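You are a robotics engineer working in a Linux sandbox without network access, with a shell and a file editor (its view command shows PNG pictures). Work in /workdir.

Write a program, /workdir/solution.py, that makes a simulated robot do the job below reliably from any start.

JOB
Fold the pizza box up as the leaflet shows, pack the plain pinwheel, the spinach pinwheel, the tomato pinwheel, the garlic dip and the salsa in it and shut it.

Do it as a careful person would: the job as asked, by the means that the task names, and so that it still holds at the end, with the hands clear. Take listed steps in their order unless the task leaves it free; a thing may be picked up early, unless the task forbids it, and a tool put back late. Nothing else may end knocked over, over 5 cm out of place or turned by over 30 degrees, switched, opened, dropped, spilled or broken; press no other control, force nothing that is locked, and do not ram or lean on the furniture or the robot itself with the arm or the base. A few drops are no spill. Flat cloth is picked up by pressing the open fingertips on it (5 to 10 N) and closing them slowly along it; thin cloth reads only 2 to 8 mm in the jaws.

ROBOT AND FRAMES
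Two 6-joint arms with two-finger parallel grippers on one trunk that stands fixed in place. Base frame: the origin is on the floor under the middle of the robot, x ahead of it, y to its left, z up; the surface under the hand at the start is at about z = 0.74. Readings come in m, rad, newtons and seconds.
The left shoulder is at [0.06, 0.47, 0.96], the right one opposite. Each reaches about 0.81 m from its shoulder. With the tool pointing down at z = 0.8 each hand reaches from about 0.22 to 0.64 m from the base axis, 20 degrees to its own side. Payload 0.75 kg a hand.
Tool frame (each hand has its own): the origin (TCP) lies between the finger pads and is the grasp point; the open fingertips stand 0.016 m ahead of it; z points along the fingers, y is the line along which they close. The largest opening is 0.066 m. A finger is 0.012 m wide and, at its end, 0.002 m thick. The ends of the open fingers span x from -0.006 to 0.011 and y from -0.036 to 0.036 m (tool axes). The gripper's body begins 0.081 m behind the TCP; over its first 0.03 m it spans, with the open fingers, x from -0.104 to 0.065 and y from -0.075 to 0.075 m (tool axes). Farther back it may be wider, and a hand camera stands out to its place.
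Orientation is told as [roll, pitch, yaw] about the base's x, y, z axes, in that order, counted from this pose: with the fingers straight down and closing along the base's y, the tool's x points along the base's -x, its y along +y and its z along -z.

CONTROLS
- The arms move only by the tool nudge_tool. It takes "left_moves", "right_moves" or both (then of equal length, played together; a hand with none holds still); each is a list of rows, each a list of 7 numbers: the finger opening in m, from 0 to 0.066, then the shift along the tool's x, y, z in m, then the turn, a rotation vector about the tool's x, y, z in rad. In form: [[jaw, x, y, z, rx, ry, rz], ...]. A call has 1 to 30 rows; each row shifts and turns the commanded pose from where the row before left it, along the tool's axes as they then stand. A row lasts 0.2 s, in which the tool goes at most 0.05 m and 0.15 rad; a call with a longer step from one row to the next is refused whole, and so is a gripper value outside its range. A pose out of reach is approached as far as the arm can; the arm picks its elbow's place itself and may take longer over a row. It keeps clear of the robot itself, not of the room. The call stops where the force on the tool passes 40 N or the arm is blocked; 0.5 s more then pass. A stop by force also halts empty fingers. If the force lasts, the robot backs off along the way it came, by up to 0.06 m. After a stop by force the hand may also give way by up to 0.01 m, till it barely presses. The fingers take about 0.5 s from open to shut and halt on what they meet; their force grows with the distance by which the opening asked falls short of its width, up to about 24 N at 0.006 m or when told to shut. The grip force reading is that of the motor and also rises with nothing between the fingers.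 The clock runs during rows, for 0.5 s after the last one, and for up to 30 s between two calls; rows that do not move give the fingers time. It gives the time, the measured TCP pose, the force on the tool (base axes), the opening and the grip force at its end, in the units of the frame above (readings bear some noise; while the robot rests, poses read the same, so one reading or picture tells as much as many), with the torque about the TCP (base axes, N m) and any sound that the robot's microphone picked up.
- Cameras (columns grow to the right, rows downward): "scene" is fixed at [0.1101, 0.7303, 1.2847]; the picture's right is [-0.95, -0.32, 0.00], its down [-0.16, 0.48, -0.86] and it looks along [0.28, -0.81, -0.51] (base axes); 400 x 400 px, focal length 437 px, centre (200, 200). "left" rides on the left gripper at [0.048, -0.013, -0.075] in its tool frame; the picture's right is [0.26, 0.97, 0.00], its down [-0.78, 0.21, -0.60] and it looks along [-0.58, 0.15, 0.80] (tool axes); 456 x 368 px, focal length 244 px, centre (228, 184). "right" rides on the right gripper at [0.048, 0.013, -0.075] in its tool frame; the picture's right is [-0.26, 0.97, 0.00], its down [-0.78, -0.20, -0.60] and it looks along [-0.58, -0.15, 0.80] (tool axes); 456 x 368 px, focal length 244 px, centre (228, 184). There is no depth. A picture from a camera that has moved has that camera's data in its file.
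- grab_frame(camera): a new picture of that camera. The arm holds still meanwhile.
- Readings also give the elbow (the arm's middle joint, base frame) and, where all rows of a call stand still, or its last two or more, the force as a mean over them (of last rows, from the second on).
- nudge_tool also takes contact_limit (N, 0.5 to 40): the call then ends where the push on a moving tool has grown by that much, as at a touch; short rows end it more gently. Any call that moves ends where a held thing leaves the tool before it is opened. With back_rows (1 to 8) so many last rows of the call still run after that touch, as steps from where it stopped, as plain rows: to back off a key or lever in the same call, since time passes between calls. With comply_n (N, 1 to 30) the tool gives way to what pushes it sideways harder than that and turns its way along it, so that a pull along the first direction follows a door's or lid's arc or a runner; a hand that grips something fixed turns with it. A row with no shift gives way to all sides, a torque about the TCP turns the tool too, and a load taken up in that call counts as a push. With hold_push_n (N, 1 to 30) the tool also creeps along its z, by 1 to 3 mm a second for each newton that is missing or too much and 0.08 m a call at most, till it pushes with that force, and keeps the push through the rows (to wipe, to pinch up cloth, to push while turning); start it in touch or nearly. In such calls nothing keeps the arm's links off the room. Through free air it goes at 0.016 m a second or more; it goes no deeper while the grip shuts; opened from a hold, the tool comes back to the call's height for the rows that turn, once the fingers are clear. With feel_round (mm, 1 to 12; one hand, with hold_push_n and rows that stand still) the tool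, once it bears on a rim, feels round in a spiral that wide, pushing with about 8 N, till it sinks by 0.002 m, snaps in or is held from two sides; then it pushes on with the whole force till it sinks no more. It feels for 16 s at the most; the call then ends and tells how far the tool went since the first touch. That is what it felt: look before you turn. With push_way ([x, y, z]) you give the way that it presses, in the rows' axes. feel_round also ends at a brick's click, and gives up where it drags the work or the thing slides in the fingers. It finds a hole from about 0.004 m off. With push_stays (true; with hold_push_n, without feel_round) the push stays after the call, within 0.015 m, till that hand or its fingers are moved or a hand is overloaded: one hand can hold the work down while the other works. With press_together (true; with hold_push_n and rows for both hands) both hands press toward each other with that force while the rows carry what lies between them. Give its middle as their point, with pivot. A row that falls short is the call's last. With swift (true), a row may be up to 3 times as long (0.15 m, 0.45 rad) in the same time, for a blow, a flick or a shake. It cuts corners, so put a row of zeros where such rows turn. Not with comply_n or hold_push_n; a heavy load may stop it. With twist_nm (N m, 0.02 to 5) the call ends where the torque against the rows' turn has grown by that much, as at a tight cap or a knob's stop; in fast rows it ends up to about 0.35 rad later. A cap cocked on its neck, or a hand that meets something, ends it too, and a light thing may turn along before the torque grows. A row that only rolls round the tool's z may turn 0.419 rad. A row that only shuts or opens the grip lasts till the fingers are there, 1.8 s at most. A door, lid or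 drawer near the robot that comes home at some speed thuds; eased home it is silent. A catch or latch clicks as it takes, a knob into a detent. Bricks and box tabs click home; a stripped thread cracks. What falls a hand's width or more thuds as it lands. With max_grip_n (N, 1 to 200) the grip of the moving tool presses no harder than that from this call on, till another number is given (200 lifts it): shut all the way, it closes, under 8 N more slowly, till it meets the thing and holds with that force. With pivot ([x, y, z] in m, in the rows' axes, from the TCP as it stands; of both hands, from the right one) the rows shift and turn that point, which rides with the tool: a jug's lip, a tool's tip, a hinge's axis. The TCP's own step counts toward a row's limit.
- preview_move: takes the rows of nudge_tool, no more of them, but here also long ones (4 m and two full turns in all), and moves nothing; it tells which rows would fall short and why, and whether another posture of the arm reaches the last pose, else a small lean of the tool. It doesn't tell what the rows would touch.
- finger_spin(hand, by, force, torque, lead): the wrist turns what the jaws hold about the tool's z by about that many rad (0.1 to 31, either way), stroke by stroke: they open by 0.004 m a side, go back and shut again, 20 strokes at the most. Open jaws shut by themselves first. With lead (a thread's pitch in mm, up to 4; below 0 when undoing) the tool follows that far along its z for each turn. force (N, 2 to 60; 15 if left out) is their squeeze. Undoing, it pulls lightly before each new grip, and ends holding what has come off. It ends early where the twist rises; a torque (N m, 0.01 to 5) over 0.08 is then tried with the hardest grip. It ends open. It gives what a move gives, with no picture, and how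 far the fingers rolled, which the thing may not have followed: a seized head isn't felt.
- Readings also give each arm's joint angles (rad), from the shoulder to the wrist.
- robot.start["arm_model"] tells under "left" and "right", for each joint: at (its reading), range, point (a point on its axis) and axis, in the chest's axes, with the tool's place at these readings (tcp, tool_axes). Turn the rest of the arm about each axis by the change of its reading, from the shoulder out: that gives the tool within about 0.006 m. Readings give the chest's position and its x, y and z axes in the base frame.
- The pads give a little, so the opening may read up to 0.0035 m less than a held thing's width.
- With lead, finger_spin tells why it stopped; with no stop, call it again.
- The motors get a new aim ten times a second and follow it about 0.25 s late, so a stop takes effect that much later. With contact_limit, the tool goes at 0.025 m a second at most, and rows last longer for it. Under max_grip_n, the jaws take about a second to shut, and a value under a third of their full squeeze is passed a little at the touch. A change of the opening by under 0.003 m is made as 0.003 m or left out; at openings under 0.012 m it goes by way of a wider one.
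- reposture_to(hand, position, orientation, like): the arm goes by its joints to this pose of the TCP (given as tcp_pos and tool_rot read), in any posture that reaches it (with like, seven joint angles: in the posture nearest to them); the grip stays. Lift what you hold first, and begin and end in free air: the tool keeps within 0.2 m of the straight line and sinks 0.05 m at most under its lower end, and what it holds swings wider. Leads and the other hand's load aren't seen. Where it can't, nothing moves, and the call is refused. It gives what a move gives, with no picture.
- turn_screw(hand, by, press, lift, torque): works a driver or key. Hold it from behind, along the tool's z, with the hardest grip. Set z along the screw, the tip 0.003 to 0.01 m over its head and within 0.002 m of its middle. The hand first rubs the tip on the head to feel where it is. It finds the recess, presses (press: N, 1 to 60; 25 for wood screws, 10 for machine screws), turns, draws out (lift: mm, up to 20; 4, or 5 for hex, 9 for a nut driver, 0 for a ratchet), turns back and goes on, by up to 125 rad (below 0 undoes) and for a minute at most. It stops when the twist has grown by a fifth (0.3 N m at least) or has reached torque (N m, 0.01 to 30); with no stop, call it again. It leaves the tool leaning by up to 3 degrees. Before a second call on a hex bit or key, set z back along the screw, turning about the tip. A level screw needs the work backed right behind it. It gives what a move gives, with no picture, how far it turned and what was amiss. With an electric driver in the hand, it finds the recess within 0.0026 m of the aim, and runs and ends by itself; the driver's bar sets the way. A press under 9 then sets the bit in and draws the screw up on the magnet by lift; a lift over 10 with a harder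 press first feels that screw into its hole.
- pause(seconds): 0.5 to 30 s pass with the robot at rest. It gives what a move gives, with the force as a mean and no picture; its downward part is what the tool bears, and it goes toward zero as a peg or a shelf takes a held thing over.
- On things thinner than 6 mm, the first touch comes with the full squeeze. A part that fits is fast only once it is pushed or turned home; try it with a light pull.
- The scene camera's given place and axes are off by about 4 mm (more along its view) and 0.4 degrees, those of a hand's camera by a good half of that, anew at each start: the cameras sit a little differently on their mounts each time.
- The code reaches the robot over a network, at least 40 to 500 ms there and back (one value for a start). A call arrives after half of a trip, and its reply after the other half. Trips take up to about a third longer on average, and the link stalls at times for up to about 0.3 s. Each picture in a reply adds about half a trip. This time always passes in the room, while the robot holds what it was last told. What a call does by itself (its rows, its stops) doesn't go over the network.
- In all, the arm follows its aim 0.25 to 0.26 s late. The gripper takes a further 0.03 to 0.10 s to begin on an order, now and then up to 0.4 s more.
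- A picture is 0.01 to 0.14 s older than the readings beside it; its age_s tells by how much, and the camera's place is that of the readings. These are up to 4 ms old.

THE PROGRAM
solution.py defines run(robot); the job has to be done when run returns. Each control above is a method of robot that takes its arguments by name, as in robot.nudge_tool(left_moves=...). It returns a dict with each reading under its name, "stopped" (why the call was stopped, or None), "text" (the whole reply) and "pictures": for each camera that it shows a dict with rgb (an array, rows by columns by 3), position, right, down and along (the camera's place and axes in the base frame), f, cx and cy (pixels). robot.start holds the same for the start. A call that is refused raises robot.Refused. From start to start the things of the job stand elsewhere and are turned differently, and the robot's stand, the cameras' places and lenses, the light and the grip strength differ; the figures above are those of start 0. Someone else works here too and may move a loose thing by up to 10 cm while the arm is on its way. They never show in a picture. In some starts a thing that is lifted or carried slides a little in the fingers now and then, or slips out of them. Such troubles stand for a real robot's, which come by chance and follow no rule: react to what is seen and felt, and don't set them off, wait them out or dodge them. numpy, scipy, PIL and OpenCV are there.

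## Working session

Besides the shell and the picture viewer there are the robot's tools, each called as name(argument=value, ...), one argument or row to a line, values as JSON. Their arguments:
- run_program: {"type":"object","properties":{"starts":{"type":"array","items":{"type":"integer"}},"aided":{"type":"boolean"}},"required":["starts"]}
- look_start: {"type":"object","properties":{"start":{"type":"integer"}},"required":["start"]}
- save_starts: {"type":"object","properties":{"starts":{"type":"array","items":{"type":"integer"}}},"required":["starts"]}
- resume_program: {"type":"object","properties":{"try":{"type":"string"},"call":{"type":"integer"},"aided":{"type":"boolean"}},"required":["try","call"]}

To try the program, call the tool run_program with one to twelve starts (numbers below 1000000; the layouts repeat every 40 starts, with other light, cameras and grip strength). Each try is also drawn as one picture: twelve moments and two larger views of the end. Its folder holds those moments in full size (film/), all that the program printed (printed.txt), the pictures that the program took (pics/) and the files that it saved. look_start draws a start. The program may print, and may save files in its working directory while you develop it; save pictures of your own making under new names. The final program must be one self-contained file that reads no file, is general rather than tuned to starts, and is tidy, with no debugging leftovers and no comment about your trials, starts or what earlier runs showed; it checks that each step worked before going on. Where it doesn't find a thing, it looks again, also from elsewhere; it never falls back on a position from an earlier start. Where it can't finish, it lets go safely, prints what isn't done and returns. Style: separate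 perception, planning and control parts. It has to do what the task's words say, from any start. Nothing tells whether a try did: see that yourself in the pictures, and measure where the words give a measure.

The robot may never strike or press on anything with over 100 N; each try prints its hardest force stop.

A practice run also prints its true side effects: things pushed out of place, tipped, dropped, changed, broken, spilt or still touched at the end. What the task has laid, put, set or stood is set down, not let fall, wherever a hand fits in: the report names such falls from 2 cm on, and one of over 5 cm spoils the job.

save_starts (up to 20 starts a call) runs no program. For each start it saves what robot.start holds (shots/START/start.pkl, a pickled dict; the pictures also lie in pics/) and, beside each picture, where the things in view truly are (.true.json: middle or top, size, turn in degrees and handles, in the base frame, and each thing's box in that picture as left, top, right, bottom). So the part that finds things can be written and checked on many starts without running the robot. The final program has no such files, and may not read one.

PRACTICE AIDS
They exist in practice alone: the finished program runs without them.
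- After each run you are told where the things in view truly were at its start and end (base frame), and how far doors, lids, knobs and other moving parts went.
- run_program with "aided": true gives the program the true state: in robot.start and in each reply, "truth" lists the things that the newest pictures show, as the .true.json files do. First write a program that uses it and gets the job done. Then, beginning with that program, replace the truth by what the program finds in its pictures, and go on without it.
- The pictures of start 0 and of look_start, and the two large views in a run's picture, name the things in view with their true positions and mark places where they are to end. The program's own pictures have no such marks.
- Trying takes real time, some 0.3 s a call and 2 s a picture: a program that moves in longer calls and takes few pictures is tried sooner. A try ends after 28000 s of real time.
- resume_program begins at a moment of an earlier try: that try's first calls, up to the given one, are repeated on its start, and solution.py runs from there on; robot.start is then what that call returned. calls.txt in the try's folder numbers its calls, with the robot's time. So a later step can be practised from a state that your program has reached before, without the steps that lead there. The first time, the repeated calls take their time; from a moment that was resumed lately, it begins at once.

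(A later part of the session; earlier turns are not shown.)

run_program(
  starts=[29,32,218,21],
  aided=true,
)

```text
start 29: the program ran to its end; ended at 276 s after 127 calls; force stops 0; side effects: none; picture: runs/079_start29/film.png
truly, at the start (base frame, m): pizza box middle [0.427, -0.189, 0.741], turned -164.0 degrees; plain pinwheel middle [0.318, 0.083, 0.754], turned 93.0 degrees; pizza box inside top [0.428, -0.19, 0.743], turned -164.0 degrees; spinach pinwheel middle [0.403, 0.088, 0.754], turned 163.0 degrees; tomato pinwheel middle [0.488, 0.092, 0.754], turned -127.0 degrees; garlic dip middle [0.353, 0.167, 0.754], turned -87.0 degrees; salsa middle [0.443, 0.172, 0.754], turned -87.0 degrees; black serving tray middle [0.401, 0.129, 0.746], turned -87.0 degrees; pizza box right front ear middle [0.275, -0.101, 0.741], turned to -0.0 degrees (shut 90.0, open 0.0); pizza box front wall middle [0.392, -0.067, 0.741], turned to -0.0 degrees (shut 90.0, open 0.0); pizza box wall top middle [0.384, -0.041, 0.741], turned to -0.0 degrees (shut 90.0, open 0.0); pizza box right side middle [0.311, -0.223, 0.741], turned to 0.0 degrees (shut 90.0, open 0.0); pizza box inner wall middle [0.376, -0.014, 0.741], turned to 0.0 degrees (shut 90.0, open 0.0); small orange t-shirt middle [0.472, 0.418, 0.772], its own corners (two of the hem, then the upper outer ends) [[0.551, 0.423, 0.741], [0.479, 0.415, 0.741], [0.423, 0.517, 0.741], [0.527, 0.341, 0.741]], the middle of its top edge [0.388, 0.441, 0.745], 20% lying open; pizza box left front ear middle [0.507, -0.032, 0.741], turned to -0.0 degrees (shut 90.0, open 0.0); pizza box right back ear middle [0.347, -0.343, 0.741], turned to 0.0 degrees (shut 90.0, open 0.0)
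truly, at the end (base frame, m): pizza box middle [0.427, -0.189, 0.741], turned -164.0 degrees; plain pinwheel middle [0.318, 0.083, 0.754], turned 93.0 degrees; pizza box inside top [0.428, -0.19, 0.743], turned -164.0 degrees; spinach pinwheel middle [0.426, 0.108, 0.754], turned 162.0 degrees; tomato pinwheel middle [0.488, 0.092, 0.754], turned -127.0 degrees; garlic dip middle [0.353, 0.167, 0.754], turned -87.0 degrees; salsa middle [0.443, 0.172, 0.754], turned -87.0 degrees; pizza box right lid wing middle [0.392, -0.46, 0.741], turned to 0.0 degrees (shut 90.0, open 0.0); small orange t-shirt middle [0.472, 0.418, 0.772], its own corners (two of the hem, then the upper outer ends) [[0.551, 0.423, 0.741], [0.479, 0.415, 0.741], [0.423, 0.517, 0.741], [0.527, 0.341, 0.741]], the middle of its top edge [0.388, 0.441, 0.745], 20% lying open; pizza box right back ear middle [0.347, -0.343, 0.741], turned to 0.0 degrees (shut 90.0, open 0.0); pizza box lid middle [0.497, -0.426, 0.741], turned to 0.0 degrees (shut 90.0, open 0.0); pizza box lid flap middle [0.53, -0.537, 0.741], turned to 0.0 degrees (shut 90.0, open 0.0); pizza box back wall middle [0.463, -0.31, 0.741], turned to -0.0 degrees (shut 90.0, open 0.0)
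truly, parts that move: pizza box right front ear turns from 90 (shut) to 0 (open) degrees: -0 at the start, -0 to -0 on the way, -0 at the end; pizza box front wall turns from 90 (shut) to 0 (open) degrees: -0 at the start, -0 to -0 on the way, -0 at the end; pizza box wall top turns from 90 (shut) to 0 (open) degrees: -0 at the start, -0 to -0 on the way, -0 at the end; pizza box right side turns from 90 (shut) to 0 (open) degrees: 0 at the start, 0 to 0 on the way, 0 at the end; pizza box inner wall turns from 90 (shut) to 0 (open) degrees: 0 at the start, 0 to 0 on the way, 0 at the end; pizza box left front ear turns from 90 (shut) to 0 (open) degrees: -0 at the start, -0 to -0 on the way, -0 at the end; pizza box right back ear turns from 90 (shut) to 0 (open) degrees: 0 at the start, 0 to 0 on the way, 0 at the end; pizza box left side turns from 90 (shut) to 0 (open) degrees: 0 at the start, 0 to 0 on the way, 0 at the end

start 32: the program ran to its end; ended at 246 s after 117 calls; force stops 0; side effects: none; picture: runs/079_start32/film.png
truly, at the start (base frame, m): pizza box middle [0.281, -0.085, 0.741], turned -175.0 degrees; plain pinwheel middle [0.322, 0.208, 0.754], turned 87.0 degrees; spinach pinwheel middle [0.407, 0.204, 0.754], turned 157.0 degrees; tomato pinwheel middle [0.492, 0.2, 0.754], turned -133.0 degrees; garlic dip middle [0.366, 0.288, 0.754], turned -93.0 degrees; salsa middle [0.456, 0.284, 0.754], turned -93.0 degrees; pizza box left side middle [0.402, -0.074, 0.741], turned to 0.0 degrees (shut 90.0, open 0.0); pizza box left front ear middle [0.39, 0.053, 0.741], turned to -0.0 degrees (shut 90.0, open 0.0); pizza box front wall middle [0.269, 0.041, 0.741], turned to -0.0 degrees (shut 90.0, open 0.0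); black serving tray middle [0.409, 0.245, 0.746], turned -93.0 degrees; pizza box wall top middle [0.267, 0.068, 0.741], turned to -0.0 degrees (shut 90.0, open 0.0); small orange t-shirt middle [0.372, 0.518, 0.772], its own corners (two of the hem, then the upper outer ends) [[0.451, 0.523, 0.741], [0.379, 0.515, 0.741], [0.323, 0.617, 0.741], [0.427, 0.441, 0.741]], the middle of its top edge [0.288, 0.541, 0.745], 20% lying open; pizza box left back ear middle [0.413, -0.199, 0.741], turned to 0.0 degrees (shut 90.0, open 0.0); pizza box inner wall middle [0.264, 0.096, 0.741], turned to 0.0 degrees (shut 90.0, open 0.0); pizza box back wall middle [0.293, -0.211, 0.741], turned to -0.0 degrees (shut 90.0, open 0.0); pizza box leaflet middle [0.683, -0.111, 0.873], turned -73.0 degrees
truly, at the end (base frame, m): pizza box middle [0.281, -0.085, 0.741], turned -175.0 degrees; plain pinwheel middle [0.322, 0.208, 0.754], turned 87.0 degrees; spinach pinwheel middle [0.407, 0.204, 0.754], turned 157.0 degrees; tomato pinwheel middle [0.492, 0.2, 0.754], turned -133.0 degrees; garlic dip middle [0.366, 0.288, 0.754], turned -93.0 degrees; salsa middle [0.456, 0.284, 0.754], turned -93.0 degrees; small orange t-shirt middle [0.372, 0.518, 0.772], its own corners (two of the hem, then the upper outer ends) [[0.451, 0.523, 0.741], [0.379, 0.515, 0.741], [0.323, 0.617, 0.741], [0.427, 0.441, 0.741]], the middle of its top edge [0.288, 0.541, 0.745], 20% lying open; pizza box lid flap middle [0.315, -0.447, 0.741], turned to 0.0 degrees (shut 90.0, open 0.0); pizza box lid middle [0.304, -0.331, 0.741], turned to 0.0 degrees (shut 90.0, open 0.0); pizza box left lid wing middle [0.415, -0.324, 0.741], turned to 0.0 degrees (shut 90.0, open 0.0); black serving tray middle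 [0.409, 0.245, 0.746], turned -93.0 degrees
truly, parts that move: pizza box left side turns from 90 (shut) to 0 (open) degrees: 0 at the start, 0 to 0 on the way, 0 at the end; pizza box left front ear turns from 90 (shut) to 0 (open) degrees: -0 at the start, -0 to -0 on the way, -0 at the end; pizza box front wall turns from 90 (shut) to 0 (open) degrees: -0 at the start, -0 to -0 on the way, -0 at the end; pizza box wall top turns from 90 (shut) to 0 (open) degrees: -0 at the start, -0 to -0 on the way, -0 at the end; pizza box left back ear turns from 90 (shut) to 0 (open) degrees: 0 at the start, 0 to 0 on the way, 0 at the end; pizza box inner wall turns from 90 (shut) to 0 (open) degrees: 0 at the start, 0 to 0 on the way, 0 at the end; pizza box back wall turns from 90 (shut) to 0 (open) degrees: -0 at the start, -0 to -0 on the way, -0 at the end; pizza box left lid wing turns from 90 (shut) to 0 (open) degrees: 0 at the start, 0 to 0 on the way, 0 at the end

start 218: the program ran to its end; ended at 142 s after 72 calls; force stops 0; side effects: none; picture: runs/079_start218/film.png
truly, at the start (base frame, m): pizza box middle [0.433, -0.258, 0.741], turned 179.0 degrees; plain pinwheel middle [0.314, 0.059, 0.754], turned 82.0 degrees; pizza box inside top [0.433, -0.259, 0.743], turned 179.0 degrees; spinach pinwheel middle [0.399, 0.048, 0.754], turned 152.0 degrees; tomato pinwheel middle [0.483, 0.037, 0.754], turned -138.0 degrees; garlic dip middle [0.365, 0.135, 0.754], turned -98.0 degrees; salsa middle [0.454, 0.123, 0.754], turned -98.0 degrees; pizza box front wall middle [0.436, -0.131, 0.741], turned to -0.0 degrees (shut 90.0, open 0.0); pizza box right front ear middle [0.315, -0.128, 0.741], turned to -0.0 degrees (shut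 90.0, open 0.0); pizza box wall top middle [0.436, -0.104, 0.741], turned to -0.0 degrees (shut 90.0, open 0.0); pizza box inner wall middle [0.437, -0.076, 0.741], turned to 0.0 degrees (shut 90.0, open 0.0); black serving tray middle [0.404, 0.089, 0.746], turned -98.0 degrees; pizza box right side middle [0.312, -0.255, 0.741], turned to 0.0 degrees (shut 90.0, open 0.0); small orange t-shirt middle [0.422, 0.368, 0.772], its own corners (two of the hem, then the upper outer ends) [[0.501, 0.373, 0.741], [0.429, 0.365, 0.741], [0.373, 0.467, 0.741], [0.477, 0.291, 0.741]], the middle of its top edge [0.338, 0.391, 0.745], 20% lying open; pizza box left front ear middle [0.557, -0.133, 0.741], turned to -0.0 degrees (shut 90.0, open 0.0); pizza box left side middle [0.554, -0.26, 0.741], turned to 0.0 degrees (shut 90.0, open 0.0)
truly, at the end (base frame, m): pizza box middle [0.433, -0.258, 0.741], turned 179.0 degrees; plain pinwheel middle [0.314, 0.059, 0.754], turned 82.0 degrees; pizza box inside top [0.433, -0.259, 0.743], turned 179.0 degrees; spinach pinwheel middle [0.399, 0.048, 0.754], turned 152.0 degrees; tomato pinwheel middle [0.483, 0.037, 0.754], turned -138.0 degrees; garlic dip middle [0.365, 0.135, 0.754], turned -98.0 degrees; salsa middle [0.454, 0.123, 0.754], turned -98.0 degrees; pizza box right front ear middle [0.315, -0.128, 0.741], turned to -0.0 degrees (shut 90.0, open 0.0); pizza box wall top middle [0.436, -0.104, 0.741], turned to -0.0 degrees (shut 90.0, open 0.0); pizza box front wall middle [0.436, -0.131, 0.741], turned to -0.0 degrees (shut 90.0, open 0.0); pizza box inner wall middle [0.437, -0.076, 0.741], turned to 0.0 degrees (shut 90.0, open 0.0); pizza box right side middle [0.312, -0.255, 0.741], turned to 0.0 degrees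 (shut 90.0, open 0.0); pizza box left front ear middle [0.557, -0.133, 0.741], turned to -0.0 degrees (shut 90.0, open 0.0); black serving tray middle [0.404, 0.089, 0.746], turned -98.0 degrees; pizza box left side middle [0.554, -0.26, 0.741], turned to 0.0 degrees (shut 90.0, open 0.0); pizza box right back ear middle [0.31, -0.381, 0.741], turned to 0.0 degrees (shut 90.0, open 0.0)
truly, parts that move: pizza box front wall turns from 90 (shut) to 0 (open) degrees: -0 at the start, -0 to -0 on the way, -0 at the end; pizza box right front ear turns from 90 (shut) to 0 (open) degrees: -0 at the start, -0 to -0 on the way, -0 at the end; pizza box wall top turns from 90 (shut) to 0 (open) degrees: -0 at the start, -0 to -0 on the way, -0 at the end; pizza box inner wall turns from 90 (shut) to 0 (open) degrees: 0 at the start, 0 to 0 on the way, 0 at the end; pizza box right side turns from 90 (shut) to 0 (open) degrees: 0 at the start, 0 to 0 on the way, 0 at the end; pizza box left front ear turns from 90 (shut) to 0 (open) degrees: -0 at the start, -0 to -0 on the way, -0 at the end; pizza box left side turns from 90 (shut) to 0 (open) degrees: 0 at the start, 0 to 0 on the way, 0 at the end; pizza box back wall turns from 90 (shut) to 0 (open) degrees: -0 at the start, -0 to -0 on the way, -0 at the end

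start 21: the program ran to its end; ended at 233 s after 125 calls; force stops 0; side effects: none; picture: runs/079_start21/film.png
truly, at the start (base frame, m): pizza box middle [0.436, -0.096, 0.741], turned 178.0 degrees; plain pinwheel middle [0.453, 0.198, 0.754], turned 87.0 degrees; pizza box inside top [0.435, -0.098, 0.743], turned 178.0 degrees; spinach pinwheel middle [0.538, 0.194, 0.754], turned 157.0 degrees; tomato pinwheel middle [0.623, 0.189, 0.754], turned -133.0 degrees; garlic dip middle [0.497, 0.278, 0.754], turned -93.0 degrees; salsa middle [0.587, 0.273, 0.754], turned -93.0 degrees; pizza box right side middle [0.314, -0.091, 0.741], turned to 0.0 degrees (shut 90.0, open 0.0); pizza box right front ear middle [0.32, 0.036, 0.741], turned to -0.0 degrees (shut 90.0, open 0.0); pizza box front wall middle [0.441, 0.03, 0.741], turned to -0.0 degrees (shut 90.0, open 0.0); pizza box wall top middle [0.442, 0.058, 0.741], turned to -0.0 degrees (shut 90.0, open 0.0); pizza box inner wall middle [0.443, 0.085, 0.741], turned to 0.0 degrees (shut 90.0, open 0.0); pizza box right back ear middle [0.309, -0.216, 0.741], turned to 0.0 degrees (shut 90.0, open 0.0); pizza box back wall middle [0.43, -0.222, 0.741], turned to -0.0 degrees (shut 90.0, open 0.0); pizza box left side middle [0.557, -0.101, 0.741], turned to 0.0 degrees (shut 90.0, open 0.0); black serving tray middle [0.54, 0.235, 0.746], turned -93.0 degrees
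truly, at the end (base frame, m): pizza box middle [0.436, -0.096, 0.741], turned 178.0 degrees; plain pinwheel middle [0.453, 0.198, 0.754], turned 87.0 degrees; pizza box inside top [0.435, -0.098, 0.743], turned 178.0 degrees; spinach pinwheel middle [0.538, 0.194, 0.754], turned 157.0 degrees; tomato pinwheel middle [0.623, 0.189, 0.754], turned -133.0 degrees; garlic dip middle [0.497, 0.278, 0.754], turned -93.0 degrees; salsa middle [0.587, 0.273, 0.754], turned -93.0 degrees; pizza box lid flap middle [0.42, -0.46, 0.741], turned to 0.0 degrees (shut 90.0, open 0.0); small orange t-shirt middle [0.522, 0.468, 0.772], its own corners (two of the hem, then the upper outer ends) [[0.601, 0.473, 0.741], [0.529, 0.465, 0.741], [0.472, 0.567, 0.741], [0.577, 0.392, 0.741]], the middle of its top edge [0.438, 0.491, 0.745], 20% lying open; pizza box right lid wing middle [0.313, -0.342, 0.741], turned to 0.0 degrees (shut 90.0, open 0.0); pizza box lid middle [0.425, -0.343, 0.741], turned to 0.0 degrees (shut 90.0, open 0.0)
truly, parts that move: pizza box right side turns from 90 (shut) to 0 (open) degrees: 0 at the start, 0 to 0 on the way, 0 at the end; pizza box right front ear turns from 90 (shut) to 0 (open) degrees: -0 at the start, -0 to -0 on the way, -0 at the end; pizza box front wall turns from 90 (shut) to 0 (open) degrees: -0 at the start, -0 to -0 on the way, -0 at the end; pizza box wall top turns from 90 (shut) to 0 (open) degrees: -0 at the start, -0 to -0 on the way, -0 at the end; pizza box inner wall turns from 90 (shut) to 0 (open) degrees: 0 at the start, 0 to 0 on the way, 0 at the end; pizza box right back ear turns from 90 (shut) to 0 (open) degrees: 0 at the start, 0 to 0 on the way, 0 at the end; pizza box back wall turns from 90 (shut) to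 0 (open) degrees: -0 at the start, -0 to -0 on the way, -0 at the end; pizza box left side turns from 90 (shut) to 0 (open) degrees: 0 at the start, 0 to 0 on the way, 0 at the end
```

```bash
cd /workdir && grep -hE "CLOSE|moved|no room|TROUBLE|END|trying" runs/079_start*/out.txt; ls runs | tail -8; wc -l src/*.py
```

```text
55 CLOSE pla True [('0.86', [0.0, 1.0])] mv 0 0
62 CLOSE spi True [('0.86', [0.0, -1.0])] mv 0 0
69 CLOSE tom True [('0.86', [-0.0, 0.0])] mv 0 0
77 CLOSE gar True [('0.80', [1.0, 2.0])] mv 0 0
85 CLOSE sal True [('0.85', [0.0, 1.0])] mv 0 0
92 CLOSE pla True [('0.86', [0.0, 0.0])] mv 0 0
99 CLOSE spi True [('0.87', [1.0, -1.0])] mv 0 0
107 CLOSE tom True [('0.88', [2.0, -1.0])] mv 0 0
114 CLOSE gar True [('0.88', [2.0, 3.0])] mv 0 0
122 CLOSE sal True [('0.81', [1.0, 2.0])] mv 0 0
END
TROUBLE Trouble('the plain pinwheel is not to be seen')
56 CLOSE pla True [('0.86', [0.0, -0.0])] mv 0 0
63 CLOSE spi False [('0.83', [21.0, 19.0]), ('0.39', [-12.0, -15.0])] mv 0 30
71 CLOSE tom True [('0.87', [1.0, -1.0])] mv 0 0
78 CLOSE gar True [('0.89', [0.0, -1.0])] mv 0 0
85 CLOSE sal True [('0.92', [1.0, -1.0])] mv 0 0
94 CLOSE pla True [('0.71', [-1.0, -1.0])] mv 0 0
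101 CLOSE spi True [('0.87', [1.0, -3.0])] mv 0 0
110 CLOSE tom True [('0.87', [0.0, -0.0])] mv 0 0
118 CLOSE gar True [('0.87', [1.0, -1.0])] mv 0 0
125 CLOSE sal True [('0.89', [1.0, -1.0])] mv 0 0
END
52 CLOSE pla True [('0.90', [0.0, 1.0])] mv 0 0
59 CLOSE spi True [('0.84', [-1.0, -1.0])] mv 0 0
66 CLOSE tom True [('0.88', [1.0, -4.0])] mv 0 0
73 CLOSE gar True [('0.87', [0.0, -1.0])] mv 0 0
80 CLOSE sal True [('0.91', [-0.0, -0.0])] mv 0 0
87 CLOSE pla True [('0.88', [2.0, 1.0])] mv 0 0
94 CLOSE spi True [('0.82', [0.0, -2.0])] mv 0 0
101 CLOSE tom True [('0.89', [1.0, -1.0])] mv 0 0
108 CLOSE gar True [('0.88', [-0.0, -2.0])] mv 0 0
115 CLOSE sal True [('0.82', [1.0, 2.0])] mv 0 0
END
078_start36
078_start37
078_start38
078_start39
079_start21
079_start218
079_start29
079_start32
   246 src/a_model.py
   652 src/b_see.py
   301 src/c_plan.py
   285 src/c_plan2.py
   157 src/c_plan3.py
   193 src/d_arm.py
   199 src/e_work.py
   522 src/f_job.py
  2555 total
```

```bash
cd /workdir && cat runs/079_start218/out.txt | head -50; ls runs/079_start218 runs/079_start218/pics | head -60; cat dev/h20.py
```

```text
14   #4 r uncl m119 s0.0 z0 err -1 -0 -0.4d 
34   #13 l uncl m0 s0.4 z0 err -4 3 -0.1d 
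36   #14 l uncl m98 s0.0 z1 err -4 3 -0.1d 
38   #15 l uncl m0 s0.0 z0 err -4 3 -0.1d 
TROUBLE Trouble('the plain pinwheel is not to be seen')
runs/079_start218:
calls.txt
film
film.png
log.pkl
out.txt
pics
printed.txt
solution.py

runs/079_start218/pics:
000_left.json
000_left.png
000_right.json
000_right.png
000_scene.json
000_scene.png
006_right.json
006_right.png
010_right.json
010_right.png
012_right.json
012_right.png
015_right.json
015_right.png
017_right.json
017_right.png
020_right.json
020_right.png
022_right.json
022_right.png
025_right.json
025_right.png
027_right.json
027_right.png
030_right.json
030_right.png
036_left.json
036_left.png
039_left.json
039_left.png
042_left.json
042_left.png
044_left.json
044_left.png
047_left.json
047_left.png
049_left.json
049_left.png
052_left.json
052_left.png
054_left.json
054_left.png
057_left.json
057_left.png
060_left.json
060_left.png
063_left.json
063_left.png
065_left.json
def run(robot):
    W=begin(robot,Job); QUIET[0]=True; TALK[0]=False; LIMIT[0]=SPY.t+600
    try:
        W.get_bearings(); A=W.left; W.seek(GOODS[0],W.tray[:3,3])
        for k,name in enumerate(GOODS*2):
            W.seek(name,W.goods.get(name,W.tray[:3,3])); foot=W.goods[name]
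            sp,take,_=W.room.choose(picking_up(foot,(30,22,37)[k%3],[disc_block(p,0) for p in W.others(name)]+rim_blocks(W.tray)),W.box)
            if sp<0: print(name,'no room'); continue
            take=partial(pick_up,*take.args[:-1]); W.go(A,take(foot,W.box).start.pose); c0=np.array(SPY.truth[name]['centre'])
            if name not in W.spot(foot,.13) or np.linalg.norm(W.goods[name]-foot)>.012: print(name,'moved early'); continue
            c1=np.array(SPY.truth[name]['centre']); foot=W.goods[name]; t=take(foot,W.box); W.lead(A,t['near'][:-1]); A.settle(2); ok=W.lies_at(foot); c2=np.array(SPY.truth[name]['centre'])
            print(SPY.n,'CLOSE',name[:3],ok,[('%.2f'%d.roundness,np.round((d.top-foot)[:2]*1e3).tolist()) for d in find_discs(*W.view,foot,.02)],'mv %.0f %.0f'%(np.linalg.norm(c1-c0)*1e3,np.linalg.norm(c2-c1)*1e3))
            W.lead(A,t['near'][:1])
        W.clear_hands(); print('END')
    except (Trouble,Enough) as t: print('TROUBLE',repr(t))
    finally: savelog()
```

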